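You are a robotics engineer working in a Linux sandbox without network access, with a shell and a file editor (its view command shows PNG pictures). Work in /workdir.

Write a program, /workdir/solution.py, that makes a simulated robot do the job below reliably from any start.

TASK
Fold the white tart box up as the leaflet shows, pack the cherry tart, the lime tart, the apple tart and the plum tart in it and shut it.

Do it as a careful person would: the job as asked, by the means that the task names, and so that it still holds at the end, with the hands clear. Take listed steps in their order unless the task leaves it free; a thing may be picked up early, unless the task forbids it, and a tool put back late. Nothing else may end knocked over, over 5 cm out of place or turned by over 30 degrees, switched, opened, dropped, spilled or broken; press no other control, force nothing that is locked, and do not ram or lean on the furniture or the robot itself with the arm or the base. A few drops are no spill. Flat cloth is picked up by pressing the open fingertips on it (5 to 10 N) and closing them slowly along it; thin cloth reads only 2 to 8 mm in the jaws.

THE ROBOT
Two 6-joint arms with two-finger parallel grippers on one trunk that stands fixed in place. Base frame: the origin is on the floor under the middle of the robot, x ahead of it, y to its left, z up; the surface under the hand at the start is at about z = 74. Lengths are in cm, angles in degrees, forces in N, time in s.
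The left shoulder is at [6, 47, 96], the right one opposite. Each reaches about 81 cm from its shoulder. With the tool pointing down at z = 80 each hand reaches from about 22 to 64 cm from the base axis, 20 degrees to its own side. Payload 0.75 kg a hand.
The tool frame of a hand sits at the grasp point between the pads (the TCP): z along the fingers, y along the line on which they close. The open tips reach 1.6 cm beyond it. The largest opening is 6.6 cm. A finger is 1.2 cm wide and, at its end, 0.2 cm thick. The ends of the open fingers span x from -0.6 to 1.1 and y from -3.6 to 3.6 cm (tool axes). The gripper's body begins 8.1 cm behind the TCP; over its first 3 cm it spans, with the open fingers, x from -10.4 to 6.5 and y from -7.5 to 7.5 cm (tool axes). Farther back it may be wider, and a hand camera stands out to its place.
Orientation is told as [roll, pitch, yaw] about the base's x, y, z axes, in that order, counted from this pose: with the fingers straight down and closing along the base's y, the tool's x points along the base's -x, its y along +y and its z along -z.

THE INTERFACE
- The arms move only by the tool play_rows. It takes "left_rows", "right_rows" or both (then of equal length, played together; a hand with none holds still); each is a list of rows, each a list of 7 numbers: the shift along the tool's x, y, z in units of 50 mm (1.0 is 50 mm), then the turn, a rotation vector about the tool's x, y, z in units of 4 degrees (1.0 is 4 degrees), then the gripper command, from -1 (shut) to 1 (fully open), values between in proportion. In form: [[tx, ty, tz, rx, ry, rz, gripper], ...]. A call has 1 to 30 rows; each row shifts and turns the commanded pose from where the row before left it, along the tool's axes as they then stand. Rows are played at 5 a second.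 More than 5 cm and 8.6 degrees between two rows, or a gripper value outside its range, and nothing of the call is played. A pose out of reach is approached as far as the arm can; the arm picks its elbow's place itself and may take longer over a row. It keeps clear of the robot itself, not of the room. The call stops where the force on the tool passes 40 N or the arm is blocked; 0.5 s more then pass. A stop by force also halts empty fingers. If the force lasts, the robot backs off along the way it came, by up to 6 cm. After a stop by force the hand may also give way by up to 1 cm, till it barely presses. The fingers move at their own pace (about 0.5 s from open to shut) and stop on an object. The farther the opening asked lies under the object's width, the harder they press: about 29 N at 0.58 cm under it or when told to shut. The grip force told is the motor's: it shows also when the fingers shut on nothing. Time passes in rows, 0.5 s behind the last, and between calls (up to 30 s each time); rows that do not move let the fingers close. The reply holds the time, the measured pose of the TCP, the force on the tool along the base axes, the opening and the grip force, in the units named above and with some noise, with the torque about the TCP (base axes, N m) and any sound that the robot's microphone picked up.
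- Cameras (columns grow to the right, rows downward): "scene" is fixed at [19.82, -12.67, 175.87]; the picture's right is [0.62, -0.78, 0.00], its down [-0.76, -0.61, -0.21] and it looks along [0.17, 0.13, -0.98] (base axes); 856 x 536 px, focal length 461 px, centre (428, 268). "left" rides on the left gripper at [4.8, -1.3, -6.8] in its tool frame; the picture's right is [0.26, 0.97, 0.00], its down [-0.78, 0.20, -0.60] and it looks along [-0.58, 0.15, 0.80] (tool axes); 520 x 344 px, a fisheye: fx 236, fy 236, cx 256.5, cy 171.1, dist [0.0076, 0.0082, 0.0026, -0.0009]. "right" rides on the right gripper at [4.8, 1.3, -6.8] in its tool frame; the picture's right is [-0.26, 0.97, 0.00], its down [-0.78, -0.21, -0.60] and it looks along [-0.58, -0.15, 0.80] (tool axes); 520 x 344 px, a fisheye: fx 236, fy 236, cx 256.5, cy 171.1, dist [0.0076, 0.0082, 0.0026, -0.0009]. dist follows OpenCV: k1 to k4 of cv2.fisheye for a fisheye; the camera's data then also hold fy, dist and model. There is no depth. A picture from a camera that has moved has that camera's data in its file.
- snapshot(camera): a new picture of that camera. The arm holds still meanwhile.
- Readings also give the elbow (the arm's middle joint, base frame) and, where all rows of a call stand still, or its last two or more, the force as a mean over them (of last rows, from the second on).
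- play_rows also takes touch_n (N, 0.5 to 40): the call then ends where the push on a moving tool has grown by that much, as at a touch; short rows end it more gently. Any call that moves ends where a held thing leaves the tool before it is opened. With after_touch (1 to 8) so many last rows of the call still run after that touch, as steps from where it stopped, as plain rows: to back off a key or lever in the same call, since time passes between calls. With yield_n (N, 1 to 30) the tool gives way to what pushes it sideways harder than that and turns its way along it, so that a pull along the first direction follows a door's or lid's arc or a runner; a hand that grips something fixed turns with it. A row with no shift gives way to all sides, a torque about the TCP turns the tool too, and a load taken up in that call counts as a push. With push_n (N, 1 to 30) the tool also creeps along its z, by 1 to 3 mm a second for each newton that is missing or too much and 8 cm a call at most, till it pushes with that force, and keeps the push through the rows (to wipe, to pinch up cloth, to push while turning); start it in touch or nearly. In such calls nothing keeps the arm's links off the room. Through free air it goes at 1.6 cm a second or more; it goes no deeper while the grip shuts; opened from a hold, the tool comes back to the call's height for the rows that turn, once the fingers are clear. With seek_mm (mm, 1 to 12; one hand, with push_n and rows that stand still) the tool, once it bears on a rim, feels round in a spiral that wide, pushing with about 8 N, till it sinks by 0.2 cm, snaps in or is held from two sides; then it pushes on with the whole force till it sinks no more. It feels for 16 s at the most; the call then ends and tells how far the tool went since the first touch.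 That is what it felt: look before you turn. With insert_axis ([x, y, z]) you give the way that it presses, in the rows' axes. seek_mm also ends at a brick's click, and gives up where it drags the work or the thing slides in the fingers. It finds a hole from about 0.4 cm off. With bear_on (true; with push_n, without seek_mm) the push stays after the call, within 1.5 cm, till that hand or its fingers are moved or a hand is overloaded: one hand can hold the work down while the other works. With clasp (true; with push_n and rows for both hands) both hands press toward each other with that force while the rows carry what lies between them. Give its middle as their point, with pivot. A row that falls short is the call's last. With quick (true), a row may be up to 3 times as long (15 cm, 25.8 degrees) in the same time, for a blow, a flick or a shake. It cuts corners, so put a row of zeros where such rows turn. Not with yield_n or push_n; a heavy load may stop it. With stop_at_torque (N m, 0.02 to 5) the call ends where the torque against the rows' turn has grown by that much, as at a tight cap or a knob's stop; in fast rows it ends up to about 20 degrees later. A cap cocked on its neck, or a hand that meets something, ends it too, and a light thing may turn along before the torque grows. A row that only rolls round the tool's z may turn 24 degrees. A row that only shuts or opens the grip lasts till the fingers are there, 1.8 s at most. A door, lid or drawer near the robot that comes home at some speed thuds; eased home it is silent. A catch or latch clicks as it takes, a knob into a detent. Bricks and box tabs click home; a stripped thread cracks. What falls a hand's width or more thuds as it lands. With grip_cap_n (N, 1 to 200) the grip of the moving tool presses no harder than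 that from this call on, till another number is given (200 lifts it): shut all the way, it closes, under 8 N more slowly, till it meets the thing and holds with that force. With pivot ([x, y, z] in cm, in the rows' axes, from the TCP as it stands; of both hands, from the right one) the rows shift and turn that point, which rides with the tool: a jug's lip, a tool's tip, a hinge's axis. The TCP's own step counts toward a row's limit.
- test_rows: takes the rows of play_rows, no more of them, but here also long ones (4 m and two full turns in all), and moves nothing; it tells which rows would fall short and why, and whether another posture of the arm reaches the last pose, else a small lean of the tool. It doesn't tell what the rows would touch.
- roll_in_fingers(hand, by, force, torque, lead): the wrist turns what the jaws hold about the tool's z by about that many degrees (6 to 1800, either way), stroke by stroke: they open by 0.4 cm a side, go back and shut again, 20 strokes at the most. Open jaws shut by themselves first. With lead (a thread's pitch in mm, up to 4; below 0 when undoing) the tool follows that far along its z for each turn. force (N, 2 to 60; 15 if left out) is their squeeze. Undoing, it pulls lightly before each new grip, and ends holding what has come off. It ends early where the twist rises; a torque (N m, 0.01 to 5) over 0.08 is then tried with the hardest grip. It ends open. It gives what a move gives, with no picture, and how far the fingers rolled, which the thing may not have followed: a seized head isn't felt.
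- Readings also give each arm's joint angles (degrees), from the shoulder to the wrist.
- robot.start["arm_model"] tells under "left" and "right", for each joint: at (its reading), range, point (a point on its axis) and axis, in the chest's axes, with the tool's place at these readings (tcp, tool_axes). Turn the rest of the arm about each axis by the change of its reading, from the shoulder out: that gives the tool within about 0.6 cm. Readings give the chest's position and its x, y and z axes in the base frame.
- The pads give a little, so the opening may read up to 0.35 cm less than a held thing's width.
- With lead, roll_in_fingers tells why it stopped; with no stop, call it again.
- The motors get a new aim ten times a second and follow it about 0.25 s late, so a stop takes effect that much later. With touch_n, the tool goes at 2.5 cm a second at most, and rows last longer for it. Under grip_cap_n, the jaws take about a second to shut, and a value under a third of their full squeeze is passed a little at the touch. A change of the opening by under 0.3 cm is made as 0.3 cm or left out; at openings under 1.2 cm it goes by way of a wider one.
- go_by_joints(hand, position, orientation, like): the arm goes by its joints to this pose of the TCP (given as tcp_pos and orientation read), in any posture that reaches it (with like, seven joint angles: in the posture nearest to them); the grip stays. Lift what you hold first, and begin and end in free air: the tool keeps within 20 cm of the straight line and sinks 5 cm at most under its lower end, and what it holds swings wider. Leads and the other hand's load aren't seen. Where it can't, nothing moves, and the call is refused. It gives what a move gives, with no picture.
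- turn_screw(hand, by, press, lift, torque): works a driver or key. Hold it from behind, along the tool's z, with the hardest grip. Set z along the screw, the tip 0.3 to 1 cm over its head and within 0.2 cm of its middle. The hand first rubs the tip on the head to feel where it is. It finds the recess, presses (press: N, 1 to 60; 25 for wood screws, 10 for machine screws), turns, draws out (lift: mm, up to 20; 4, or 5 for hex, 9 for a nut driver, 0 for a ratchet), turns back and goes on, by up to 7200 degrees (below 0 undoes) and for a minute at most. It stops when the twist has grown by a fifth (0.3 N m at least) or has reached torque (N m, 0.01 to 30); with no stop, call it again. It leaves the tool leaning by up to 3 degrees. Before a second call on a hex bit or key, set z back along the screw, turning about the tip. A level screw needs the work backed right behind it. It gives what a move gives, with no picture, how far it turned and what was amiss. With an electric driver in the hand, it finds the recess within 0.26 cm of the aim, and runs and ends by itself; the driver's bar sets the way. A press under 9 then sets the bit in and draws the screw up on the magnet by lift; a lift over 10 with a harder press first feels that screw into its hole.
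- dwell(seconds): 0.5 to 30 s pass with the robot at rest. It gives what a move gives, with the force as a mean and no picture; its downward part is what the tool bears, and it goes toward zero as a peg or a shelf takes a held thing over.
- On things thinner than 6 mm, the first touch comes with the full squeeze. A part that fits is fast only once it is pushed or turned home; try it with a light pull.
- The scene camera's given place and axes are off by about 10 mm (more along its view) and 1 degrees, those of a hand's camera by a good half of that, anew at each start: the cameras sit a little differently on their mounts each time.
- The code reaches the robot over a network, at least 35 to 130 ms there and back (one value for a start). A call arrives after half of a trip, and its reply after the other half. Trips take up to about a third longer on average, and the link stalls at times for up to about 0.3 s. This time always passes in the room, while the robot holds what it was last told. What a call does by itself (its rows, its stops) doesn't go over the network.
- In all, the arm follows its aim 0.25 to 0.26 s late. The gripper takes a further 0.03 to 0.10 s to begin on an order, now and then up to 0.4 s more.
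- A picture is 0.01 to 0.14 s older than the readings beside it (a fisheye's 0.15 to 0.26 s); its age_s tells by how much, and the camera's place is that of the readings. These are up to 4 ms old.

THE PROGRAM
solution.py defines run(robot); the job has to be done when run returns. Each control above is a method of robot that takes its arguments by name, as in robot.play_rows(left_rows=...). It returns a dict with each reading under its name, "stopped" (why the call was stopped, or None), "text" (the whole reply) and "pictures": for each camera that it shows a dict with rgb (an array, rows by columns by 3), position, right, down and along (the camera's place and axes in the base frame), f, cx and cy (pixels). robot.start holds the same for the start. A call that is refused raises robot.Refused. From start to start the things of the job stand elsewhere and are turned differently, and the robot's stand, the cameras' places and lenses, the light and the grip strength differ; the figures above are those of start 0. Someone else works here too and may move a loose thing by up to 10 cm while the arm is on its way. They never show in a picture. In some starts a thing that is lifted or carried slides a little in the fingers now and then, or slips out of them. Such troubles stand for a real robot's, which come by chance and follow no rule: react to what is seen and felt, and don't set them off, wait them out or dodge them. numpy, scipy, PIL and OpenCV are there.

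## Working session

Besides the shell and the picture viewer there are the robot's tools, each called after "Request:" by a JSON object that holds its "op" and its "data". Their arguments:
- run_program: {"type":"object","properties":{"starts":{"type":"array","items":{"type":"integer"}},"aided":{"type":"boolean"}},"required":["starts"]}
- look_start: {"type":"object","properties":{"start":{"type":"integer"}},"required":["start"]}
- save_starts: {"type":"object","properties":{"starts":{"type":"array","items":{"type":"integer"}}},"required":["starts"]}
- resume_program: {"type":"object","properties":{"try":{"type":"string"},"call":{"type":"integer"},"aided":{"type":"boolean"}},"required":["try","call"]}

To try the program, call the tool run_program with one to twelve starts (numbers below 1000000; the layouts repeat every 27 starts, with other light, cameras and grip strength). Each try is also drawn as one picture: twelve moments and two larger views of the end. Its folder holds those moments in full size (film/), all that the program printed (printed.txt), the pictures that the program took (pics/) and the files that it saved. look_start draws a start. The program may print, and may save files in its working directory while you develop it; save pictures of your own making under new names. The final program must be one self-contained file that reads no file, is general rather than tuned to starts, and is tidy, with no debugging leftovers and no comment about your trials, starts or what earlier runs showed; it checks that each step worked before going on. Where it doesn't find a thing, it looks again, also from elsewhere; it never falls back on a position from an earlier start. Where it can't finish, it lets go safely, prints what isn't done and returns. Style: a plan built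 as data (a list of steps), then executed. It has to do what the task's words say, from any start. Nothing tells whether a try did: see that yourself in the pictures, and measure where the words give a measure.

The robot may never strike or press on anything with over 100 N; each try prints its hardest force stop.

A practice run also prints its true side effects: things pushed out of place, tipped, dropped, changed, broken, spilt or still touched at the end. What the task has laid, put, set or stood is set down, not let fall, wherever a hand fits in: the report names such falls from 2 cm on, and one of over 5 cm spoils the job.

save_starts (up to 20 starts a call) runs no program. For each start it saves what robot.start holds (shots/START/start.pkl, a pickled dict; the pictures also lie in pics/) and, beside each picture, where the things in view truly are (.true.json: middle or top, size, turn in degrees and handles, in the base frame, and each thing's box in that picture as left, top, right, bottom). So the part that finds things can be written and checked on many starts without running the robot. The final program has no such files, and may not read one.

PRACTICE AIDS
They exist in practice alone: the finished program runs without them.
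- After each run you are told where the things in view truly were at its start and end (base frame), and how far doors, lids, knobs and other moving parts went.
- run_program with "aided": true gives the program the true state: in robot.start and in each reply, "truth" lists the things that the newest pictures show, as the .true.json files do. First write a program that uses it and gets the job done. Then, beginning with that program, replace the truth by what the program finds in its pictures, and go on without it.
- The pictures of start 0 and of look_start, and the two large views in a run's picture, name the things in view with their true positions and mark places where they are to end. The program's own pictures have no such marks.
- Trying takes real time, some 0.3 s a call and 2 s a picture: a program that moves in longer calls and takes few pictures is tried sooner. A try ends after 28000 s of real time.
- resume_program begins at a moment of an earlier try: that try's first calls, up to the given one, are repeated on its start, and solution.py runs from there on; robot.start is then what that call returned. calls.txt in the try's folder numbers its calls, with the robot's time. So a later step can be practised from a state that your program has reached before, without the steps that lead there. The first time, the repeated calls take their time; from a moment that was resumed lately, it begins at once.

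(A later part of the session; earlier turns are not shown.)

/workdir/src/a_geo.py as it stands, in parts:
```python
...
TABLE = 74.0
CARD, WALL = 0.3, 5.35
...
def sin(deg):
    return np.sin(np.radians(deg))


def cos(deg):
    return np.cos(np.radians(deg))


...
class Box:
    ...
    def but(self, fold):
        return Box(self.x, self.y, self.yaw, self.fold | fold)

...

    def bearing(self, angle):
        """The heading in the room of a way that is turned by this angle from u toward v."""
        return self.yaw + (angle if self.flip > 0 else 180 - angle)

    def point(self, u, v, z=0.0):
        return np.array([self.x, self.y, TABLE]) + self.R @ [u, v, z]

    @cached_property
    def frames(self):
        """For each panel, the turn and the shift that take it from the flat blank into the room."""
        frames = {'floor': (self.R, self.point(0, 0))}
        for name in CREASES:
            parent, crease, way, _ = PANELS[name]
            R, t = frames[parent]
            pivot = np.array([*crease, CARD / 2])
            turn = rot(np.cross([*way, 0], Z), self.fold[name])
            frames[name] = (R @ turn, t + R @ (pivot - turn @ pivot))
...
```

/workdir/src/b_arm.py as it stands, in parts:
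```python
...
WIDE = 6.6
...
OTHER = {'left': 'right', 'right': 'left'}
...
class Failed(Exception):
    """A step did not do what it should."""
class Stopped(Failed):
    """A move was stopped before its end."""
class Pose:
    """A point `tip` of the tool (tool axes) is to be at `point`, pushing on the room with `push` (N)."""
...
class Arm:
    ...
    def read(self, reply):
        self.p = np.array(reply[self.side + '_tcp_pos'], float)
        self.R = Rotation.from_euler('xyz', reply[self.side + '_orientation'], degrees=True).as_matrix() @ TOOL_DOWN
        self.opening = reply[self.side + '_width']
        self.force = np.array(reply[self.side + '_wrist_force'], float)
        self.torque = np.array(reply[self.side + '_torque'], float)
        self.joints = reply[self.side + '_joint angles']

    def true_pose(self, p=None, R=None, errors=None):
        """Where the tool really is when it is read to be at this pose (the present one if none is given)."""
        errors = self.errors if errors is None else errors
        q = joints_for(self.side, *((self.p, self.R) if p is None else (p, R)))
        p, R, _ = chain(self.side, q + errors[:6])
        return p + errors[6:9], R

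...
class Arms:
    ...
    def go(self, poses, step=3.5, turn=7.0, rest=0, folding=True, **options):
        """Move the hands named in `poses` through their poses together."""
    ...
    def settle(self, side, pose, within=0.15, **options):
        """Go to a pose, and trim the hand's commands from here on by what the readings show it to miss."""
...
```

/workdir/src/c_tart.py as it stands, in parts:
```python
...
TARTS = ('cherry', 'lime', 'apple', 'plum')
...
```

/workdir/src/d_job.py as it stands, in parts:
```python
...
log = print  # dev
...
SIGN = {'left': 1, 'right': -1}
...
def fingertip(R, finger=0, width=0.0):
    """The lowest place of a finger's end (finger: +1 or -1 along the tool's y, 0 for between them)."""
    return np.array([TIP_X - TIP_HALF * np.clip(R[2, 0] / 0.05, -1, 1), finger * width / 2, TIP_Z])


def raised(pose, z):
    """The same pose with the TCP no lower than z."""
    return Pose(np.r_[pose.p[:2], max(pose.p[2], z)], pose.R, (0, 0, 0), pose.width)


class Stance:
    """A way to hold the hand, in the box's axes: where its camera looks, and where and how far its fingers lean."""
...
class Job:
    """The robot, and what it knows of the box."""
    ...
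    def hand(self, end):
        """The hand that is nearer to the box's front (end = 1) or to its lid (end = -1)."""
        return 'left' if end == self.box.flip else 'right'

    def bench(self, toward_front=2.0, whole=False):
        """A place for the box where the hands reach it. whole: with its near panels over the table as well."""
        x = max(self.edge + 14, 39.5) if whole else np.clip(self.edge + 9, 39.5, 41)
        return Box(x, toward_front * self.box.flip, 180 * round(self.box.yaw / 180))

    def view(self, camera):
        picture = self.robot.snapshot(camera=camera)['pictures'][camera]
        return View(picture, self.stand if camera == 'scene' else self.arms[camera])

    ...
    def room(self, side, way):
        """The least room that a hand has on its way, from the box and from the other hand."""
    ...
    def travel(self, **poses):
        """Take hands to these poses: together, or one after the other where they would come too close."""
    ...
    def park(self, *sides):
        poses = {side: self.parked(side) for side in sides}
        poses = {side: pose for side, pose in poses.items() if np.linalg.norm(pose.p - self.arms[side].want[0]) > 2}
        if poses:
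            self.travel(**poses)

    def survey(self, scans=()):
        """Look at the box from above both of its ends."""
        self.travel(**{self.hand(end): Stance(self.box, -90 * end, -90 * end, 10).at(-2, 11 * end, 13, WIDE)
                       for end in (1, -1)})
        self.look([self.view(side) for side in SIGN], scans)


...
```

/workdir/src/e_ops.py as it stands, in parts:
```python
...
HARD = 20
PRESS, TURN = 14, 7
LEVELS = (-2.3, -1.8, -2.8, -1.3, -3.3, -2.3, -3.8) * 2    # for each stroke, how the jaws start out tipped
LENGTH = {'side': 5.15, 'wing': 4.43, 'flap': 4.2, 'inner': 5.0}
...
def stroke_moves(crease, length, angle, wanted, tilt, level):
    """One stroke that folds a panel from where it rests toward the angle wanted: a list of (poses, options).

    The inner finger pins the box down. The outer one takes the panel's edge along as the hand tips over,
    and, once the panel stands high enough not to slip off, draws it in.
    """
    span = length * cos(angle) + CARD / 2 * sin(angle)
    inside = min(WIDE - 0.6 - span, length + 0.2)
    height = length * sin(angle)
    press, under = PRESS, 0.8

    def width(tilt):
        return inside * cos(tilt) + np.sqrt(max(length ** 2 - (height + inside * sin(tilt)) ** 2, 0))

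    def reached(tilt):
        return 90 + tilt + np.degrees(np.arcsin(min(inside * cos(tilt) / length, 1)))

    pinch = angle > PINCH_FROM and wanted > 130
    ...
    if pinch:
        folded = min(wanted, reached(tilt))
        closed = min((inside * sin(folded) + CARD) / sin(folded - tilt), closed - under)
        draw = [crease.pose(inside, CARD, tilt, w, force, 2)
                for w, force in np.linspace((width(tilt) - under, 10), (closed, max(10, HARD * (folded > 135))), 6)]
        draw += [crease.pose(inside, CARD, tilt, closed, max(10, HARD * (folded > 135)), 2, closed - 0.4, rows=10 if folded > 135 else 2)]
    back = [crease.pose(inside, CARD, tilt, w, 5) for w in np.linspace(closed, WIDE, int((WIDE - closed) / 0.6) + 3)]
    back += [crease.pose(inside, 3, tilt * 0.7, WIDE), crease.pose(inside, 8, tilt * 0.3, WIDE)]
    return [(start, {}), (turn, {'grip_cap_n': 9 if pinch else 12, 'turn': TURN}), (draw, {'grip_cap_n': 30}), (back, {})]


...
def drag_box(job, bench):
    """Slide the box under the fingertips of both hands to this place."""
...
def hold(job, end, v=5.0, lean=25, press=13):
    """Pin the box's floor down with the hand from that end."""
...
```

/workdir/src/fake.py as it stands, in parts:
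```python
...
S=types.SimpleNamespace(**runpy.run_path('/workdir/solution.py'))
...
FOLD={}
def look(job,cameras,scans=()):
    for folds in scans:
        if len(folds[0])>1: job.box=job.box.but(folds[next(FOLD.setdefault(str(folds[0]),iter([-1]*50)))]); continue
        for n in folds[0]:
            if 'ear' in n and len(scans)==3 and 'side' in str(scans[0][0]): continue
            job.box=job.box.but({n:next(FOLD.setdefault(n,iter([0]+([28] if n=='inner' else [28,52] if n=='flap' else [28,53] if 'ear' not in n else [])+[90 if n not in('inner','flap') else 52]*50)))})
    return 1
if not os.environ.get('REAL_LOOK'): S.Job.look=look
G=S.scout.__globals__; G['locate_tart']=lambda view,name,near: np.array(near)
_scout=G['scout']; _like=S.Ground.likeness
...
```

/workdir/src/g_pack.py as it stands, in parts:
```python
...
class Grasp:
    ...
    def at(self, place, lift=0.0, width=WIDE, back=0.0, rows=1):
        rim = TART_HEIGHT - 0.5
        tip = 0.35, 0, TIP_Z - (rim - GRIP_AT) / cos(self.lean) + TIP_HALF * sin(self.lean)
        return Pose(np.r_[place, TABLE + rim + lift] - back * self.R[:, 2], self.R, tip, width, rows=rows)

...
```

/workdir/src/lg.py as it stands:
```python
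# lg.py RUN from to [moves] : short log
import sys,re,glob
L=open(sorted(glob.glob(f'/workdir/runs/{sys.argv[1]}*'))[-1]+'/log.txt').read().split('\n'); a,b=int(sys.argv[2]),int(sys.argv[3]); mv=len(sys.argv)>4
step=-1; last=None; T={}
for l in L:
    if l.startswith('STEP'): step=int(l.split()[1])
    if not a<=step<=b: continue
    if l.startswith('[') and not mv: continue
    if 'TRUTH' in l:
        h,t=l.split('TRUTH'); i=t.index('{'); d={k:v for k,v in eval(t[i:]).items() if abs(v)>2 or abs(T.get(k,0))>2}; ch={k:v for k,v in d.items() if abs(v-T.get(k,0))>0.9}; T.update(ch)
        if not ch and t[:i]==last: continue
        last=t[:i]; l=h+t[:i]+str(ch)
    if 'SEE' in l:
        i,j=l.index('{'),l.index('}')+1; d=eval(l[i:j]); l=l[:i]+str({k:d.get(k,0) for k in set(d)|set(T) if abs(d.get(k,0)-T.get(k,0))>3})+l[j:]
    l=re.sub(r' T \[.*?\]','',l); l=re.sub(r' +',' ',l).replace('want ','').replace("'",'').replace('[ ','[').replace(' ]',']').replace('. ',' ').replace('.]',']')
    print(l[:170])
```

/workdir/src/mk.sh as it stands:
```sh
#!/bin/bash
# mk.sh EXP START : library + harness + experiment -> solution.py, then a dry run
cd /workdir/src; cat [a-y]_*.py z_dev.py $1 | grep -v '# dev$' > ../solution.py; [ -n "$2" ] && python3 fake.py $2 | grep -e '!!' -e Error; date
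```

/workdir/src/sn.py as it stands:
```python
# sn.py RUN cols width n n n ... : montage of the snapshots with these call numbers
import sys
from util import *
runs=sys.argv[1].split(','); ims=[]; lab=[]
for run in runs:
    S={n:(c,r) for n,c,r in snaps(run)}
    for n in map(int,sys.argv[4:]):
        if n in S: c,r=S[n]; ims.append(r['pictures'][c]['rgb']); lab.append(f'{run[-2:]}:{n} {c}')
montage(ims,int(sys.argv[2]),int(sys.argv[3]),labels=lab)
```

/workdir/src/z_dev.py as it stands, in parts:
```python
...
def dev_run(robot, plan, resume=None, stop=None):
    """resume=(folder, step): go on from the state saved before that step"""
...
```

View /tmp/m.png

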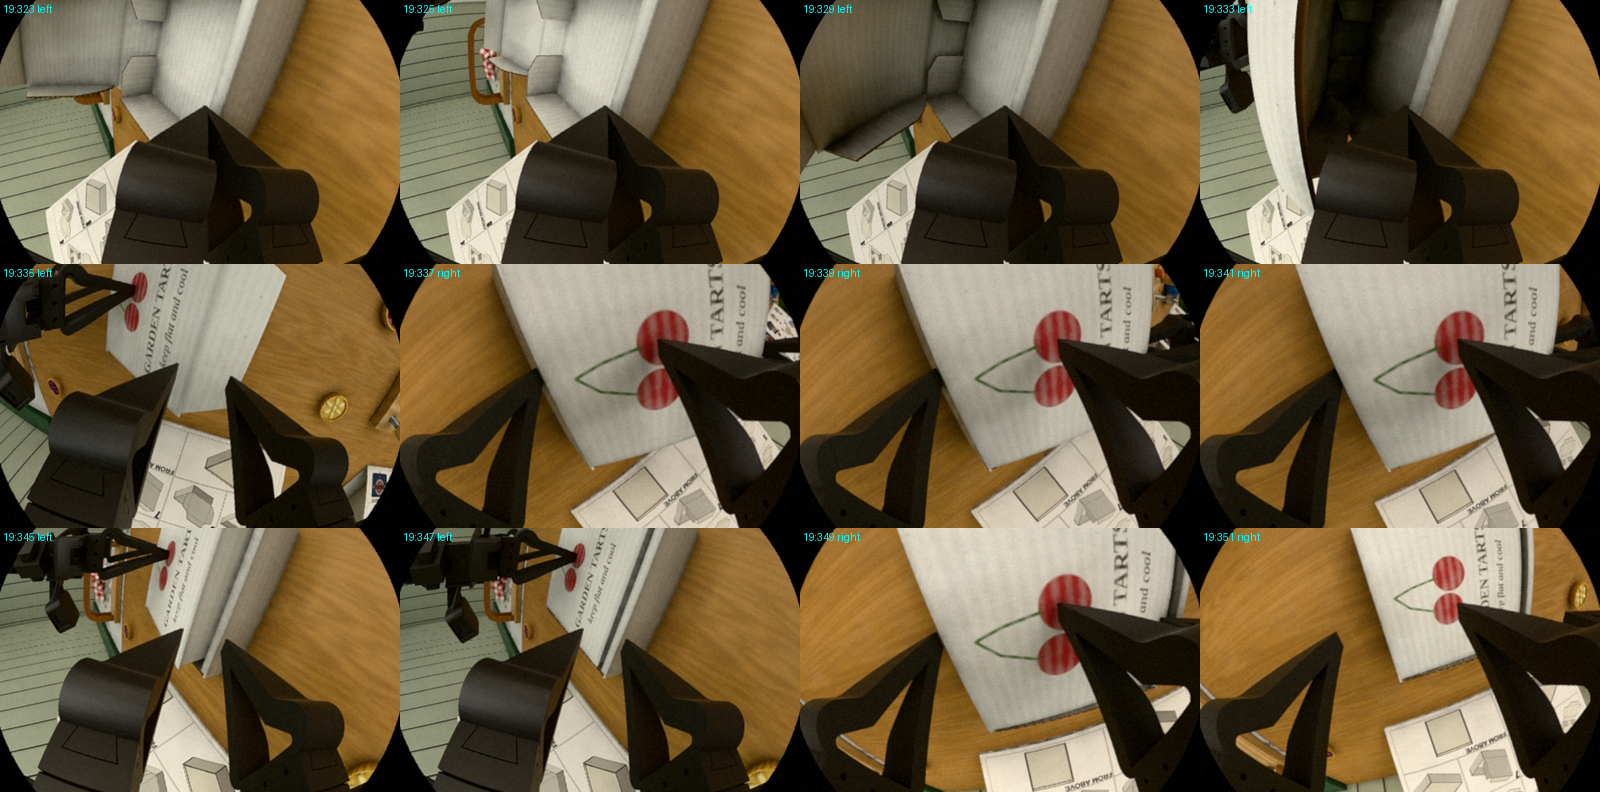

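```bash
cd /workdir/src; cp f_roll.py old/f_roll_058.py; python3 - <<'E'
s=open('a_geo.py').read()
s=s.replace('''    @cached_property
    def frames''','''    def local(self, point):
        """(u, v, z) of a point in the room."""
        return (point - self.point(0, 0)) @ self.R

    @cached_property
    def frames''')
open('a_geo.py','w').write(s)
s=open('d_job.py').read()
s=s.replace('''    def view(self, camera):''','''    def tip(self, side):
        """(u, v, z) of the place between a hand's fingertips."""
        p, R = self.arms[side].true_pose()
        return self.box.local(p + R @ fingertip(R))

    def view(self, camera):''')
open('d_job.py','w').write(s)
s=open('e_ops.py').read()
s=s.replace("PRESS, TURN = 14, 7\n","").replace("press, under = PRESS, 0.8","press, under = 14, 0.8").replace(", 'turn': TURN}","}")
open('e_ops.py','w').write(s)
E
cat > f_roll.py <<'E'
from e_ops import *  # dev


# ---------------------------------------------------------------- the front wall

LATCHED = {'front': 90, 'rim': 90, 'inner': 90}
UNLATCHED = [{'front': front, 'rim': rim, 'inner': inner}
             for front in range(0, 71, 10) for rim, inner in ((0, 28), (8, 45), (20, 60), (32, 72))]
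SQUARE = {'side+': 89, 'side-': 89, 'front ear+': 90, 'front ear-': 90}
RIDGE = 5.6    # the rim's height while the tabs stand on their slots


def astride(job, v, z, lean, width, push=(0, 0, 0), finger=-1, **more):
    """The front hand, closing across the front wall, with its inner (-1) or outer (1) fingertip at (v, z)."""
    return Stance(job.box, 0, -90, lean).at(3.4, v, z, width, (0, finger, 0), push, **more)


def raise_front(job):
    """Push the front wall upright, ending with the jaws open about it and the inner wall."""
    side, fold = job.hand(1), job.box.fold

    def lifting(radius, angle, lean, width, finger):
        return astride(job, 8.15 + radius * cos(angle), 0.15 + radius * sin(angle), lean, width,
                       (0, -2.5 * sin(angle), 2.5 * cos(angle)), finger)

    if fold['front'] < 25:
        job.travel(**{side: astride(job, 22, 6, 40, 0.1)})
        way = [astride(job, v, z, 40, 0.1) for v, z in ((20.3, 2.4), (19.1, 0.9), (17.6, 0.9))]
        way += [lifting(8.7, angle, lean, width, -1) for angle, lean, width in
                ((12, 40, 0.1), (25, 42, 0.1), (40, 45, 2), (55, 45, 4), (70, 45, 5), (85, 45, 5), (100, 45, 5))]
    else:
        way = [lifting(4.2, angle, 42, WIDE, 1) for angle in np.linspace(fold['front'] - 18, 75, 5)]
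        job.travel(**{side: Pose(way[0].p, way[0].R, (0, 0, 6), WIDE)})
    job.arms.go({side: way}, step=1.2, grip_cap_n=200)
    job.view(OTHER[side])  # log


def roll_over(job):
    """Turn the inner wall down over the ears, and pinch it to the front wall."""
    side = job.hand(1)

    def rolling(v, z, lean, outside, push):
        return astride(job, v, z, lean, (outside - v) / cos(lean), push)

    way = [rolling(5.2, 8.1, 43, 9.1, (0, -2, -3))] if job.box.fold['front'] < 25 else []
    job.arms.go({side: way + [rolling(4.4, 6.8, 35, 9.0, (0, -1, -4)), rolling(4.1, 5.4, 22, 8.9, (0, 0, -4))]}, step=1)
    job.view(OTHER[side])  # log
    job.arms.go({side: [rolling(4.4, 3.6, 10, 8.75, (0, 1, -4)), rolling(5.2, 2.5, 3, 8.55, (0, 1, -5))]}, step=0.6, rest=1)
    job.view(OTHER[side])  # log
    for _ in range(6):
        z = max(job.tip(side)[2] - 2, 1.3)
        width = job.arms[side].opening
        job.arms.go({side: [astride(job, 6, z + 0.5, 0, 2.4, (0, 0, -5), command=min(width, 2.4), rows=2),
                            astride(job, 7.3, z, 0, 1.0, (0, 0, -6), command=0, rows=8)][width < 2.6:]})
        job.view(OTHER[side])  # log
        if job.arms[side].opening < 1.1:
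            job.arms.go({side: [astride(job, 7.3, 1.5, 0, 1.0, (0, 0, -2), command=0.9, rows=3)]})
            return
        width = job.arms[side].opening + 0.6
        job.arms.go({side: [astride(job, 8.5 - width, max(job.tip(side)[2] - 0.8, 2), 0, width, rows=3)]}, rest=1)
    raise Stopped('the inner wall would not go down over the ears')


def press_rim(job):
    """While the front hand pinches the wall, press on its rim with the other till both tabs have clicked."""
    side, stance, clicks = job.hand(-1), Stance(job.box, 120, 30, 35), job.arms.clicks
    job.arms.go({side: [raised(Pose(*job.arms[side].want, (0, 0, 0)), TABLE + 8), stance.at(-5, -5, 9, 0),
                        stance.at(-6.5, 3, 9, 0), stance.at(-5.3, 7.6, 7.5, 0)]}, rest=1)
    v = job.tip(OTHER[side])[1] - 0.25
    for _ in range(3):
        job.arms.settle(side, stance.at(-5.3, v, RIDGE + 1, 0), step=1)
        job.arms.go({side: [stance.at(-5.3, v, RIDGE, 0, rows=3), stance.at(-5.3, v, RIDGE, 0, push=-3 * Z, rows=2)]}, rest=1)
        for force in (10, 17, 23, 28):
            job.arms.go({side: [stance.at(-5.3, v, RIDGE, 0, push=-force * Z, rows=4)]}, rest=1)
            job.view(side)  # log
            _, reached, z = job.tip(side)
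            if z < RIDGE - 0.6 or force > 20 and job.arms.clicks >= clicks + 2:
                break
        job.arms.go({side: [stance.at(-5.3, reached, z, 0, rows=3), stance.at(-5.3, reached, RIDGE + 1.5, 0)]}, step=1)
        if job.arms.clicks >= clicks + 2:
            break
        v += 0.45 * np.sign(v - reached)
    job.arms.go({side: [stance.at(-6, 6, 9, 0), stance.at(-5, -4, 12, 0)],
                 OTHER[side]: [astride(job, 6.5, 1.8, 0, 2.7, rows=5), astride(job, 6.5, 9, 0, 2.7)]}, step=2, rest=2)


def roll_front(job):
    """Fold the front wall up and its inner wall down over the ears, until the tabs hold."""
    for _ in range(4):
        job.survey([UNLATCHED + [LATCHED]])
        if job.box.fold['rim'] > 65:
            job.box = job.box.but(LATCHED | SQUARE)
            return
        if job.box.fold['front'] < 5:
            drag_box(job, job.bench())
        job.park(job.hand(1))
        hold(job, -1, 5.5, 30)
        raise_front(job)
        roll_over(job)
        press_rim(job)
    raise Failed('the front wall would not latch')
E
cat > h_lid.py <<'E'
from g_pack import *  # dev


# ---------------------------------------------------------------- the lid

TUCK = 112
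LID_REACH = 20.35    # from the back wall's crease to the flap's, with both flat
SHUT = {'back': 89, 'lid': 92, 'flap': 87}


def lid_folds(job):
    """Folds of the back wall and the lid to try."""
    flap = min(job.box.fold['flap'], 60)
    return [{'back': back, 'lid': lid, 'flap': flap} for back in range(0, 91, 10) for lid in range(0, back + 1, 12)] + [SHUT]


def lid_angle(box):
    """How far the lid's end has come round the back wall's crease."""
    R, t = box.frames['lid']
    _, v, z = box.local(R @ [0, -28.5, 0] + t)
    return np.degrees(np.arctan2(z, -8.15 - v))


def pinning(job, v, z, down=0.0):
    """The front hand, with the back of a finger on the rim."""
    return Stance(job.box, 0, -90, 55).at(1.5, v, z, 0.1, push=-down * Z, rows=2)


def pin_rim(job, other):
    """Pin the box by its rim, and bring the back hand to the pose `other`."""
    front = job.hand(1)
    job.travel(**{front: pinning(job, 6.8, 8), OTHER[front]: other})
    job.arms.go({front: [pinning(job, 6.8, 5.4), pinning(job, 6.8, 5.2, 14)]}, step=2, rest=1)


def raise_lid(job):
    """Swing the lid up by a wing, so that it stays high enough for a finger to get under it."""
    front, back = job.hand(1), job.hand(-1)
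    start = lid_angle(job.box)

    def on_wing(angle, width, out=0.0):
        radius, depth = 14.6, 1.7 + out
        return Stance(job.box, 90, 90, 44 - angle).at(-7.65, -8.15 - radius * cos(angle) + depth * sin(angle),
                                                      0.15 + radius * sin(angle) + depth * cos(angle), width)

    pin_rim(job, on_wing(start, 3, 5))
    job.arms.go({back: [on_wing(start, 3)]}, step=2, rest=1)
    job.arms.go({back: [on_wing(start, 0)] * 5 + [on_wing(angle, 0) for angle in np.linspace(start, 70, 15)]}, grip_cap_n=14)
    job.view(front)  # log
    job.arms.go({back: [on_wing(angle, 0) for angle in range(63, 27, -7)] + [on_wing(28, 2.5)] * 3 + [on_wing(28, 2.5, 4)]})
    job.view(front)  # log
    job.arms.go({front: [pinning(job, 6.8, 5.6), pinning(job, 8, 9)]}, step=2)
    job.box = job.box.but({'back': 25})


def pusher(job, v, z, lean, width, push=(0, 0, 0)):
    """The back hand, with its upper fingertip at (v, z)."""
    return Stance(job.box, 0, 90, lean).at(-1.5, v, z, width, (0, 1, 0), push)


def closing(job, angle):
    """The back hand with one finger behind the back wall and the other on the lid, which is folded by this angle."""
    return pusher(job, -8.3 + 6.1 * sin(angle), 5.35 + 6.1 * cos(angle), min(93 - angle, 60), 6.4,
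                  (0, 1.5 * cos(angle), -1.5 * sin(angle)))


def swing_lid(job):
    """Push the back wall upright and the lid most of the way over, while the front hand pins the box."""
    back, start = job.hand(-1), lid_angle(job.box)

    def lifting(radius, angle, along, lean, width):
        return pusher(job, -8.15 - radius * cos(angle), 0.15 + radius * sin(angle), lean, width,
                      (0, along * sin(angle), along * cos(angle)))

    def under_edge(angle, lean, off=0.0):
        slope = lean - 18
        return pusher(job, -8.15 - LID_REACH * cos(angle) + 3.5 * sin(slope) - off,
                      LID_REACH * sin(angle) - 3.5 * cos(slope) + 0.6 * off, lean, 0.1)

    if start < 42:
        way = [under_edge(start, 30, 3), under_edge(start, 32, 0.2), under_edge((start + 46) / 2, 42), under_edge(46, 47)]
        way += [lifting(17, 52, 1.5, 48, 3)]
    else:
        way = [lifting(17, min(start - 15, 55), 0, 48, 3)]
    way += [lifting(15, 65, 2, 52, 6.4), lifting(13, 78, 2, 56, 6.4)] + [closing(job, angle) for angle in (0, 15, 30)]
    pin_rim(job, Pose(way[0].p, way[0].R, (0, 0, 2), way[0].width))
    job.arms.go({back: way}, step=1.5, grip_cap_n=200)
    job.view(OTHER[back])  # log
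    job.arms.go({back: [closing(job, angle) for angle in (38, 46, 54, 61)]}, step=1)
    job.view(OTHER[back])  # log


def tuck_flap(job):
    """Pinch the flap in toward the lid, lead it down behind the front wall, and press the lid home."""
    front, back, flap = job.hand(1), job.hand(-1), job.box.fold['flap']

    def tucking(angle, fold, press=1.0, inward=0.0, above=0.0):
        def on_lid(s, out):
            return np.array([-8.15 + s * sin(angle) - out * cos(angle), 5.25 + s * cos(angle) + out * sin(angle) + above])
        upper = on_lid(np.interp(fold, (70, 110), (14.3, 13.5)), CARD / 2)
        lower = on_lid(15.25 + 2.3 * cos(fold) + CARD / 2 * sin(fold), CARD / 2 * cos(fold) - 2.3 * sin(fold))
        across = lower - upper
        lean = np.degrees(np.arctan2(-across[1], across[0]))
        return Stance(job.box, 0, -90, lean).at(1.5, *lower, np.linalg.norm(across), (0, 1, 0), (0, -inward, -press))

    def pressing(z, down=0.0):
        return Stance(job.box, 0, -90, 28).at(1.5, 6.0, z, 0.1, push=-down * Z, rows=3)

    job.arms.go({front: [pinning(job, 6.8, 5.9), pinning(job, 12, 7.5), pinning(job, 13, 13), tucking(66, flap, 0, above=4.5)]},
                step=2, rest=2)
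    job.view(front)  # log
    job.arms.go({front: [tucking(64, flap, 0, above=1), tucking(66, flap)]}, step=1)
    job.view(back)  # log
    job.arms.go({front: [tucking(66, fold, 1, 1.5) for fold in np.linspace(flap, TUCK, 5)[1:]]}, step=0.5)
    job.arms.settle(front, tucking(69, TUCK, 1, 1.5), within=0.25, step=0.5)
    job.view(back)  # log
    job.arms.go({front: [tucking(73, TUCK, 1, 1.5), tucking(79, TUCK - 4, 1, 1.5)],
                 back: [closing(job, 66), closing(job, 72)]}, step=0.5)
    job.view(back)  # log
    job.arms.go({back: [closing(job, 79)]}, step=0.5)
    tucked = tucking(79, TUCK - 4)
    job.arms.go({front: [Pose(tucked.p, tucked.R, (0, 0, 2)), Pose(tucked.p, tucked.R, (0, 0, 6))]}, step=1)
    job.view(front)  # log
    job.arms.go({back: [closing(job, 85), closing(job, 90), closing(job, 90)]}, step=0.3)
    job.view(front)  # log
    job.arms[front].trim = np.zeros(3)
    job.arms.go({front: [pressing(9.5), pressing(6.5), pressing(5.2, 4)]}, step=1)
    job.view(back)  # log
    job.arms.go({front: [pressing(5.6), pressing(12)], back: [pusher(job, -2.5, 6.5, 3, 6.4), pusher(job, -4, 12, 10, 6.4)]},
                step=2, rest=2)
    job.view(back)  # log


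def shut_lid(job):
    """Bring the lid over and tuck its flap in, until it stays shut."""
    for _ in range(5):
        job.travel(**{job.hand(1): Stance(job.box, -90, -90, 25).at(-2, 17, 13, WIDE),
                      job.hand(-1): Stance(job.box, 50, 50, 10).at(-11, -24, 19, WIDE)})
        job.look([job.view(side) for side in SIGN], [lid_folds(job)])
        if job.box.fold['back'] + job.box.fold['lid'] > 174:
            return
        if lid_angle(job.box) < 16:
            drag_box(job, job.bench())
            raise_lid(job)
        else:
            swing_lid(job)
            tuck_flap(job)
    raise Failed('the lid would not stay shut')
E
cat > x3.py <<'E'
PLAN = [(find_box,), (scout,), (make_room,), (crease_panel, 'side-', 80, 147, 1, 6, 3.5), (crease_panel, 'inner', 22, 90, 1, 0, 3), (crease_panel, 'side+', 80, 147, 1, 6.3, 3.5),
        (fold_ears, 1), (fold_ears, -1), (roll_front,), (review,), *((pack, name) for name in TARTS), (review,),
        (crease_panel, 'flap', 45, 100, -1, 0, 2), (crease_panel, 'wing+', 86, 160, -1, -21, 2), (crease_panel, 'wing-', 86, 160, -1, -21, 2), (review,), (shut_lid,), (wait,)]
RESUME = None
def run(robot): dev_run(robot, PLAN, resume=RESUME)
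E
python3 - <<'E'
s=open('/workdir/src/fake.py').read()
s=s.replace("""        if len(folds[0])>1: job.box=job.box.but(folds[next(FOLD.setdefault(str(folds[0]),iter([-1]*50)))]); continue
""","""        if 'rim' in folds[0]: job.box=job.box.but(next(FOLD.setdefault('roll',iter([folds[0],dict(front=52,rim=31,inner=71)]+[folds[-1]]*9)))); continue
        if 'lid' in folds[0]: job.box=job.box.but(next(FOLD.setdefault('lid',iter([folds[0],dict(back=25),dict(back=55,lid=25)]+[folds[-1]]*9)))); continue
""")
s=s.replace("G=S.scout","_travel=S.Job.travel\nG=S.scout")
open('/workdir/src/fake.py','w').write(s)
E
cat > rs.sh <<'E'
#!/bin/bash
# rs.sh FOLDER STEP [EXP] : build a solution that resumes there
cd /workdir/src; sed "s/^RESUME = None/RESUME = ('$1', $2)/" ${3:-x3.py} > /tmp/x.py; ./mk.sh /tmp/x.py; grep "^STEP $2 " ../runs/$1/log.txt
E
chmod +x rs.sh; ./mk.sh x3.py 0; ./mk.sh x3.py 15
```

```text
!! sim time 511.19999999999976
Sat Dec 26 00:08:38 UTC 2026
!! sim time 507.9999999999998
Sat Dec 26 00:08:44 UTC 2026
```

```bash
cd /workdir/src; ./rs.sh 058_start16 8
```

```text
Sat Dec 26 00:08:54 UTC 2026
STEP 8 after call 246 t=387 roll_front []
```

Request:
{"op": "resume_program", "data": {"try": "058_start16", "call": 246, "aided": true}}

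```text
start 16: the program ran to its end; ended at 880 s after 311 calls; force stops 0; side effects: none; picture: runs/059_start16/film.png
truly, at the start (base frame, cm): white tart box middle [48.7, 0.1, 74.1], turned -170.0 degrees; cherry tart middle [42.4, 27.7, 74.9], turned 16.0 degrees; white tart box inside top [48.7, -0.1, 74.3], turned -170.0 degrees; lime tart middle [43.8, -39.7, 74.9], turned 109.0 degrees; apple tart middle [60.5, 24.3, 74.9], turned 118.0 degrees; plum tart middle [54.1, -40.0, 74.9], turned -162.0 degrees; white tart box right front ear middle [36.3, 8.8, 74.1], turned to -0.0 degrees (shut 90.0, open 0.0); white tart box inner wall middle [45.8, 16.3, 74.1], turned to -0.0 degrees (shut 90.0, open 0.0); white tart box wall top middle [46.3, 13.5, 74.1], turned to -0.0 degrees (shut 90.0, open 0.0); white tart box front wall middle [46.8, 10.7, 74.1], turned to -0.0 degrees (shut 90.0, open 0.0); white tart box right side middle [38.1, -1.7, 74.1], turned to -0.0 degrees (shut 90.0, open 0.0); white tart box right back ear middle [39.9, -12.3, 74.1], turned to 0.0 degrees (shut 90.0, open 0.0); white tart box right lid wing middle [42.8, -22.5, 74.1], turned to 0.0 degrees (shut 90.0, open 0.0); white tart box back wall middle [50.5, -10.5, 74.1], turned to -0.0 degrees (shut 90.0, open 0.0); white tart box left front ear middle [57.4, 12.5, 74.1], turned to -0.0 degrees (shut 90.0, open 0.0); white tart box lid middle [52.2, -20.5, 74.1], turned to 0.0 degrees (shut 90.0, open 0.0)
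truly, at the end (base frame, cm): white tart box middle [39.3, 2.7, 74.1], turned 179.0 degrees; cherry tart middle [36.3, 7.5, 75.2], turned 29.0 degrees; white tart box inside top [39.3, 2.6, 74.3], turned 179.0 degrees; lime tart middle [35.5, 2.3, 75.2], turned 101.0 degrees; apple tart middle [42.6, 7.4, 75.2], turned 100.0 degrees; plum tart middle [44.5, 2.5, 75.2], turned -56.0 degrees; white tart box wall top middle [39.4, 10.6, 79.3], turned to 87.7 degrees (shut 90.0, open 0.0); white tart box front wall middle [39.4, 10.9, 76.7], turned to 89.4 degrees (shut 90.0, open 0.0); white tart box inner wall middle [39.4, 10.2, 76.8], turned to 91.5 degrees (shut 90.0, open 0.0); white tart box lid flap middle [39.1, -7.7, 92.1], turned to 51.0 degrees (shut 90.0, open 0.0); white tart box right lid wing middle [31.4, -7.7, 83.5], turned to 89.7 degrees (shut 90.0, open 0.0); white tart box lid middle [39.0, -9.9, 83.3], turned to 76.8 degrees (shut 90.0, open 0.0); white tart box right side middle [31.1, 2.9, 76.7], turned to 89.0 degrees (shut 90.0, open 0.0); white tart box left side middle [47.5, 2.6, 76.7], turned to 89.0 degrees (shut 90.0, open 0.0); hand wheel middle [40.3, 39.8, 75.7], turned -90.0 degrees; drain bung middle [51.8, 37.0, 77.1], turned -90.0 degrees
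truly, parts that move: white tart box right front ear turns from 90 (shut) to 0 (open) degrees: -0 at the start, -17.5 to 172 on the way, 89.6 at the end; white tart box inner wall turns from 90 (shut) to 0 (open) degrees: -0 at the start, -0 to 128.6 on the way, 91.5 at the end; white tart box wall top turns from 90 (shut) to 0 (open) degrees: -0 at the start, -0 to 90 on the way, 87.7 at the end; white tart box front wall turns from 90 (shut) to 0 (open) degrees: -0 at the start, -0.3 to 90.6 on the way, 89.4 at the end; white tart box right side turns from 90 (shut) to 0 (open) degrees: -0 at the start, -0 to 142.6 on the way, 89 at the end; white tart box right back ear turns from 90 (shut) to 0 (open) degrees: 0 at the start, -17.5 to 172 on the way, 103.6 at the end; white tart box right lid wing turns from 90 (shut) to 0 (open) degrees: 0 at the start, 0 to 159.2 on the way, 89.7 at the end; white tart box back wall turns from 90 (shut) to 0 (open) degrees: -0 at the start, -0.5 to 39.9 on the way, 23 at the end
FAILED the box is not to be seen as it should be
```

```bash
cd /workdir/src; python3 st.py 059; python3 lg.py 059 8 8 1
```

```text
== 059_start16
8@246 roll_front : 0 ~ * click, click 0
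9@278 review : 0
10@281 pack cherry]: set
11@298 pack lime]: set
12@313 pack apple]: set
13@329 pack plum]: set
14@344 review : 0
15@348 flap: 0 <0,44> 27 <0,44> 51
16@372 wing+: 0 <0,44> 12 <0,44> 37 <0,44> 85 <0,44> 94
17@417 wing-: 0 0 <0,44> 27 <0,32> 37 <0,32> 77 <0,32> 90
18@467 review : 0
19@470 shut_lid : 0 0 0 0 0[share 0.2] 0[share 0.08] !RETRY the box is not to be seen as it should be 0[share 0.19] 0[share 0.08] !RETRY the box is not to be seen as it should be 0[share 0.22] 0[share 0.09] !RETRY the box is not to be seen as it should be 0[share 0.19] 0[share 0.09] !RETRY the box is not to be seen as it should 
STEP 8 after call 246 t=388 roll_front []
[247] t=389 l [-2 11 13] off [0.06 0.1 0.17] r [-0.2 -0.1 -0.1] F [2 -1 3] w 6.58 gf 0.1
[247] t=389 r [-2 -11 13] off [0.11 0.07 -0.22] r [-0.2 0.2 0] F [-1 -0 2] w 6.43 gf 0.1
 [248] left ([40.0, 1.9, 74.1], -1.0, 0) {inner: 29.0, side-: 82.6, front ear+: 92.8, front ear-: 93.6, back ear+: 92.7, back ear-: 93.9}
 SEE [39.99 1.84 -0.61] {side+: 82.4, front ear+: 96.0} 0.65
[250] t=392 l [-13.3 29.02 21.6] off [0.02 0.03 0.29] r [-0.1 -0.2 -0.1] F [4 -3 -0] w 6.58 gf 0.0
[251] t=396 r [0 -5.5 2] off [-0.31 -0.07 -0.45] r [-0.5 0.5 0.3] F [-2 -0 2] w 1.03 gf 0.1
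[252] t=398 r [0 -5.5 0.3] off [-0.25 -0.01 0.1] r [-0.3 -0 1] F [-7 -6 23] w 0.93 gf 0.0
[253] t=401 l [3.4 22 6] off [0.07 0.05 0.13] r [0 0.1 -0.1] F [-4 1 1] w 0.03 gf 0.1
[254] t=406 l [3.4 6.64 8.72] off [0.02 -0.15 0.27] r [-0.7 0.2 0.3] F [-4 5 2] w 4.95 gf 0.1
 [255] right ([40.2, 2.0, 74.1], -1.0, 0) {front: 75.3, rim: 9.4, inner: 51.7, side+: 82.3}
[256] t=408 l [3.4 4.1 5.4] off [0.05 0.25 -0.14] r [0.1 0.2 0] F [-3 3 4] w 5.22 gf 1.2
 [257] right ([40.2, 2.0, 74.1], -1.0, 0) {front: 84.3, rim: 13.3, inner: 93.4}
[258] t=410 l [3.4 5.2 2.5] off [0.04 0.11 0.1] r [-0 0 -0] F [-6 4 5] w 3.37 gf 0.8
 [259] right ([40.2, 2.1, 74.1], -1.0, 0) {front: 90.4, inner: 128.6, side+: 86.1, side-: 86.1, front ear+: 89.9, front ear-: 89.9}
[260] t=414 l [3.4 7.3 1.3] off [0.08 0.17 0.8] r [0.1 -0.2 -0.3] F [1 1 9] w 0.81 gf 28.8
 [261] right ([40.2, 2.1, 74.1], -1.0, 0) {rim: 57.1, inner: 122.2, side+: 87.5, side-: 87.5}
[262] t=416 l [3.4 7.3 1.5] off [0.01 0.14 0.36] r [-0 0 -0.2] F [1 -2 2] w 0.93 gf 11.1
 !! [stopped in row 3 (left hand): the held thing left the tool; the commanded pose is now the measured one]
[264] t=423 r [-5.3 7.6 7.5] off [0.11 -0.2 -0.07] r [0 0 0] F [-3 -9 1] w 0.0 gf 15.3
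[265] t=424 r [-5.3 7.71 6.6] off [0.09 -0.03 0.01] r [0.3 -0.2 -0.2] F [-2 -8 2] w 0.0 gf 15.2
[266] t=426 r [-5.3 7.71 5.6] off [0.07 0.14 0.41] r [0.5 -0.4 -0] F [-0 -1 8] w 0.0 gf 15.4
[267] t=427 r [-5.3 7.71 5.6] off [0.06 0.15 0.36] r [0.8 0.1 -0.3] F [1 1 16] w 0.0 gf 15.4
 [268] right ([40.0, 2.2, 74.2], -2.0, 0) {rim: 59.4, inner: 119.0}
 !! [heard: click, click]
[269] t=429 r [-5.3 7.71 5.6] off [0.03 0.04 0.14] r [0.9 0.7 -0.8] F [2 5 24] w 0.0 gf 15.2
 [270] right ([40.0, 2.2, 74.2], -2.0, 0) {rim: 80.1, inner: 100.3, side+: 88.8, side-: 88.8}
[271] t=431 r [-5.3 7.71 5.6] off [0.01 0.01 0.1] r [1.1 1.1 -1.1] F [2 -1 28] w 0.0 gf 15.2
 [272] right ([40.0, 2.2, 74.2], -2.0, 0) {rim: 82.2, inner: 98.2}
[273] t=433 r [-5.3 7.49 7.1] off [-0.03 -0.24 -0.66] r [-0.8 0 0.2] F [-1 0 -3] w 0.0 gf 15.1
[274] t=436 r [-5 -4 12] off [0.03 -0.1 -0.46] r [-0.4 0.1 -0.2] F [2 6 -2] w 0.0 gf 15.4
[274] t=436 l [3.4 6.5 9] off [-0.01 0.11 -0.19] r [0.5 0.4 -0.3] F [-2 0 -3] w 2.74 gf 0.0
[275] t=439 l [-2 10.34 14.74] off [-0.07 -0.14 0.04] r [0.2 0.2 -0.3] F [4 -6 -1] w 6.6 gf 0.1
[275] t=439 r [-2 -10.34 14.74] off [0.18 -0.06 -0.07] r [-0.1 -0.2 0.1] F [-5 -5 0] w 6.6 gf 0.0
 [277] left ([40.0, 2.1, 74.1], -1.0, 0) {front: 89.5, rim: 81.1}
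 SEE [39.91 2 -0.56] {front ear+: 96.0, rim: 90.0, inner: 90.0, front ear-: 96.2, side-: 81.8} 0.61
```

```bash
cd /workdir/src; python3 lg.py 059 19 19 1 | head -48; python3 lg.py 059 10 14 | grep -v SEE
```

```text
STEP 19 after call 470 t=739 shut_lid []
[471] t=742 l [-2 16.82 14.85] off [-0 0 0.02] r [0.2 0.2 0.1] F [8 -3 -1] w 6.56 gf 0.2
[471] t=742 r [-10.58 -23.5 20.74] off [-0.02 0.14 0.09] r [0.1 -0 0.1] F [4 4 1] w 6.59 gf 0.0
 [472] left ([47.1, 3.5, 74.1], -1.0, 0) {front: 89.5, rim: 80.8, inner: 98.3, flap: 50.1, side-: 88.8, wing-: 89.7, front ear+: 89.6, front ear-: 89.6}
 SEE [47 3.19 -0.19] {inner: 90.0, rim: 90.0, side+: 88.9, back ear-: 92.5, wing+: 94.2, back ear+: 88.3} 0.8
[474] t=745 l [-3 7.4 9.45] off [-0.25 -0.01 0.24] r [0.2 0 0.1] F [-6 6 -0] w 2.96 gf 0.0
[474] t=745 r [-3 -19 2.8] off [-0.08 0.05 0.18] r [-0 0.1 0.2] F [-1 -1 2] w 2.99 gf 0.2
[475] t=751 l [-10.52 6.54 11] off [-0.34 -0.28 -0.03] r [0.2 0.4 -0.1] F [-0 1 -3] w 2.96 gf 0.1
[475] t=751 r [-10.42 -20.3 11] off [0.06 0.08 0.08] r [-0.3 0.1 -0.2] F [0 0 -4] w 2.99 gf 0.1
 [476] left ([39.6, 2.1, 74.1], 1.0, 0) {back ear-: 93.5}
 SEE [39.56 2.02 1.73] {inner: 90.0, rim: 90.0, side+: 88.4, wing+: 94.1, back ear+: 88.2} 0.83
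[478] t=756 l [1.95 8.11 8.92] off [-0.08 0.02 0.08] r [0.3 -0 0] F [2 -1 2] w 0.0 gf 25.9
[478] t=756 r [-7.65 -23.17 8.67] off [-0.14 0.11 0.07] r [-0.3 0.4 -0] F [4 2 -3] w 2.99 gf 0.1
[479] t=757 l [1.5 6.8 5.2] off [-0.2 0.05 0.31] r [0.3 -0.4 -0.9] F [-3 2 20] w 0.0 gf 25.5
[480] t=759 r [-7.65 -22.75 1.86] off [-0.15 0.18 0.05] r [-0.1 0.2 0.2] F [-2 -1 3] w 2.99 gf 0.1
[481] t=765 r [-7.65 -11.55 14.45] off [0.36 -0.4 0.05] r [-0.4 0.2 -0.9] F [-5 -10 -2] w 0.22 gf 14.6
 [482] left ([40.0, 1.8, 75.7], 1.0, 11) {front: 90.6, rim: 87.4, inner: 92.2, lid: 55.5, side+: 89.0, wing-: 91.5, front ear+: 90.7, front ear-: 90.6}
[483] t=769 r [-7.65 -18.37 12.04] off [0.06 0.18 0.09] r [-0.2 0 -0.3] F [1 -1 -4] w 2.52 gf 0.0
 [484] left ([39.8, 1.8, 74.6], 1.0, 3) {front: 89.4, lid: 19.5, wing-: 89.6, front ear+: 89.6, front ear-: 89.6}
[485] t=770 l [1.5 8 9] off [-0.2 -0.09 -0.03] r [0.3 0.4 -0.1] F [4 -3 -5] w 0.0 gf 25.9
[486] t=774 l [-2 16.82 14.85] off [-0.04 0.03 0.27] r [-0.1 0 -0.1] F [5 -3 -2] w 6.59 gf 0.0
[486] t=774 r [-10.58 -23.5 20.74] off [0.02 0.07 0.19] r [0.3 0.1 -0.1] F [4 3 -1] w 6.6 gf 0.1
 [487] left ([39.8, 2.1, 74.1], 1.0, 0) {lid: 17.0}
 SEE [39.67 1.83 1.28] {lid: 13.4, wing+: 94.8, back ear+: 88.1} 0.64
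[489] t=778 l [1.95 8.11 8.92] off [-0.23 -0.01 0.08] r [0.1 0.1 -0] F [-6 3 2] w 0.0 gf 25.2
[489] t=778 r [-7.65 -20.9 11.8] off [-0.16 0.04 -0.12] r [-0.4 0.4 0] F [-1 0 2] w 3.0 gf 0.1
[490] t=780 l [1.5 6.8 5.2] off [-0.4 0.12 0.21] r [0.6 -0.3 -1] F [-5 2 20] w 0.0 gf 25.3
[491] t=781 r [-7.65 -22 5.07] off [-0.09 0.16 0.05] r [-0.1 0.3 0.1] F [0 1 4] w 3.0 gf 0.0
[492] t=787 r [-7.65 -11.55 14.45] off [0.36 -0.35 -0.05] r [-0.6 0.3 -0.6] F [-4 -9 -2] w 0.22 gf 13.7
 [493] left ([40.1, 1.8, 75.4], 1.0, 9) {front: 90.6, rim: 89.5, inner: 90.0, lid: 57.3, wing-: 91.1, front ear+: 90.8}
[494] t=792 r [-7.65 -18.37 12.04] off [0.12 0.1 0.07] r [0 -0.2 -0.3] F [1 -1 -3] w 2.52 gf 0.2
 [495] left ([40.0, 1.9, 74.3], 0.0, 1) {front: 89.4, lid: 21.2, wing-: 89.7, front ear+: 89.6}
[496] t=793 l [1.5 8 9] off [-0.21 -0.05 0.02] r [-0.1 0.2 -0] F [5 -3 -4] w 0.0 gf 25.2
[497] t=797 l [-2 16.82 14.85] off [-0.07 -0.06 0.25] r [-0.2 0.1 -0.1] F [6 -4 -1] w 6.56 gf 0.1
[497] t=797 r [-10.58 -23.5 20.74] off [0.1 0.05 0.15] r [0 0 -0.1] F [4 2 -1] w 6.6 gf 0.0
 [498] left ([40.0, 1.9, 74.1], 0.0, 0) {}
 SEE [39.79 1.67 0.78] {lid: 13.0, wing+: 94.9, back: 6.6, back ear+: 88.1} 0.62
[500] t=801 l [1.95 8.11 8.92] off [-0.25 0 0.2] r [0.1 0.3 0] F [-6 3 3] w 0.0 gf 24.1
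[500] t=801 r [-1.05 -30.79 5.49] off [-0.19 0.1 -0.13] r [-0.1 0.2 -0.1] F [-1 1 2] w 0.0 gf 19.0
[501] t=803 l [1.5 6.8 5.2] off [-0.37 0.08 0.19] r [0.6 -0.3 -1] F [-5 2 19] w 0.0 gf 23.9
[502] t=809 r [-1.5 -5.25 10.63] off [1.01 -0.65 0.36] r [0.1 -0.2 -1.3] F [-4 -10 8] w 6.38 gf 0.1
 [503] left ([40.0, 1.9, 74.1], 0.0, 0) {front: 90.5, back: 39.9, lid: 107.8, wing+: 128.8, wing-: 114.6, front ear+: 90.8}
[504] t=811 r [-1.5 -2.96 8.31] off [1.09 -0.5 0.44] r [0.5 0.1 -1.4] F [-4 -7 6] w 6.41 gf 0.8
 [505] left ([40.0, 1.9, 74.1], 0.0, 0) {back: 35.7, lid: 113.5, wing+: 127.1, wing-: 100.8}
[506] t=815 l [1.5 7.88 15] off [-0.28 -0.03 0.39] r [-0 0.1 -0.1] F [-6 6 -1] w 3.1 gf 0.1
 [507] left ([39.4, 2.7, 74.1], -1.0, 0) {back: 32.6, lid: 115.2, wing+: 125.0, back ear+: 150.9, back ear-: 169.6}
[508] t=816 l [1.5 7.88 10.5] off [-0.27 -0.03 0.24] r [0.4 0 -0] F [1 -2 2] w 3.1 gf 0.2
 [509] right ([39.4, 2.7, 74.1], -1.0, 0) {front: 89.4}
STEP 10 after call 281 t=442 pack [cherry]
 [284] left ([40.0, 2.1, 74.1], -1.0, 0) {front: 89.5, rim: 81.1, inner: 98.0, front ear+: 89.6, front ear-: 89.6}
 TART cherry left lean 0 looks -31 -46 merit 0.85 [42.2 29.12] [42.18 29.09] -> [36.76 5.09]
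 [298] left ([39.8, 2.6, 74.1], -1.0, 0) {side+: 88.9, side-: 88.9, back ear+: 92.5, back ear-: 93.7}
 SET cherry [36.76 5.09] [36.51 5.22]
STEP 11 after call 298 t=471 pack [lime]
 TART lime right lean 0 looks 14 44 merit 0.82 [44 -39.5] [43.86 -40.04] -> [36.66 -1.31]
 SET lime [36.66 -1.31] [37.16 -1.56]
STEP 12 after call 313 t=498 pack [apple]
 TART apple left lean 5 looks -16 -46 merit 0.85 [60.25 24.25] [60.22 24.1] -> [43.36 4.99]
 [329] left ([40.0, 2.7, 74.1], -1.0, 0) {}
 SET apple [43.36 4.99] [43.86 4.49]
STEP 13 after call 329 t=526 pack [plum]
 TART plum right lean 5 looks -31 44 merit 0.65 [54.25 -39.75] [53.92 -40.34] -> [43.26 -1.41]
 [344] right ([40.1, 2.7, 74.1], -1.0, 0) {back ear+: 73.1}
 SET plum [43.26 -1.41] [43.39 -1.91]
STEP 14 after call 344 t=556 review []Exception ignored on flushing sys.stdout:
BrokenPipeError: [Errno 32] Broken pipe
```

```bash
cd /workdir/src; python3 lg.py 059 13 13 1; python3 sn.py 059_start16 4 400 298 313 329 344 347 348 482 487
```

```text
STEP 13 after call 329 t=526 pack [plum]
[330] t=529 l [-13.48 28.75 21.6] off [-0 -0.12 0.46] r [-0.2 -0 0.1] F [3 -3 -0] w 6.56 gf 0.0
[331] t=533 r [14.6 -41.39 9.24] off [0.04 -0.1 0.2] r [0 -0.4 0.2] F [-6 -2 2] w 6.6 gf 0.1
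 [332] right ([40.0, 2.7, 74.1], -1.0, 0) {front: 89.5, rim: 81.0, front ear-: 89.6}
 TART plum right lean 5 looks -31 44 merit 0.65 [54.25 -39.75] [53.92 -40.34] -> [43.26 -1.41]
[333] t=535 r [14.41 -42.06 3.49] off [-0.02 0.06 0.11] r [-0 -0.2 0] F [1 -0 2] w 6.6 gf 0.0
[335] t=536 r [14.58 -42.16 1.3] off [0.14 0.08 0.16] r [0 0 0.2] F [-5 -1 1] w 6.6 gf 0.0
[336] t=540 r [14.58 -42.16 1.3] off [0.39 0.06 0.18] r [-0.1 -0.7 0.2] F [3 -0 2] w 4.44 gf 4.1
[337] t=546 r [3.3 -3.4 8.1] off [-0.16 0.07 0.21] r [0 -0.5 0.2] F [-7 -9 0] w 4.43 gf 3.4
[338] t=548 r [3.3 -3.4 3.7] off [-0.32 0.17 0.1] r [0.2 -0.2 0.1] F [-1 -0 1] w 4.43 gf 4.2
[339] t=549 r [3.3 -3.4 3.7] off [0.17 0.01 0.18] r [0.2 -0.4 0.1] F [-7 -8 1] w 4.43 gf 3.7
[340] t=550 r [3.3 -3.4 3.7] off [0.12 -0.05 0.06] r [0.2 -0.3 0.1] F [2 3 0] w 4.43 gf 3.8
[341] t=552 r [3.3 -3.4 1.5] off [0.15 -0.02 0.4] r [0.4 -0.5 0.2] F [-1 -1 6] w 4.43 gf 4.3
[342] t=553 r [3.3 -3.4 1.6] off [-0.13 -0.25 -0.05] r [-0.4 0.2 0.2] F [-5 -7 1] w 6.23 gf 0.0
[343] t=556 r [2.93 -3.77 10.28] off [0.09 -0.27 -0.5] r [-0.4 0.1 0] F [2 2 -4] w 6.6 gf 0.1
 [344] right ([40.1, 2.7, 74.1], -1.0, 0) {inner: 98.1, side+: 88.7, side-: 88.9, front ear+: 89.6, back ear+: 73.1, back ear-: 93.7}
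 SET plum [43.26 -1.41] [43.39 -1.91]
(1600, 528)
```

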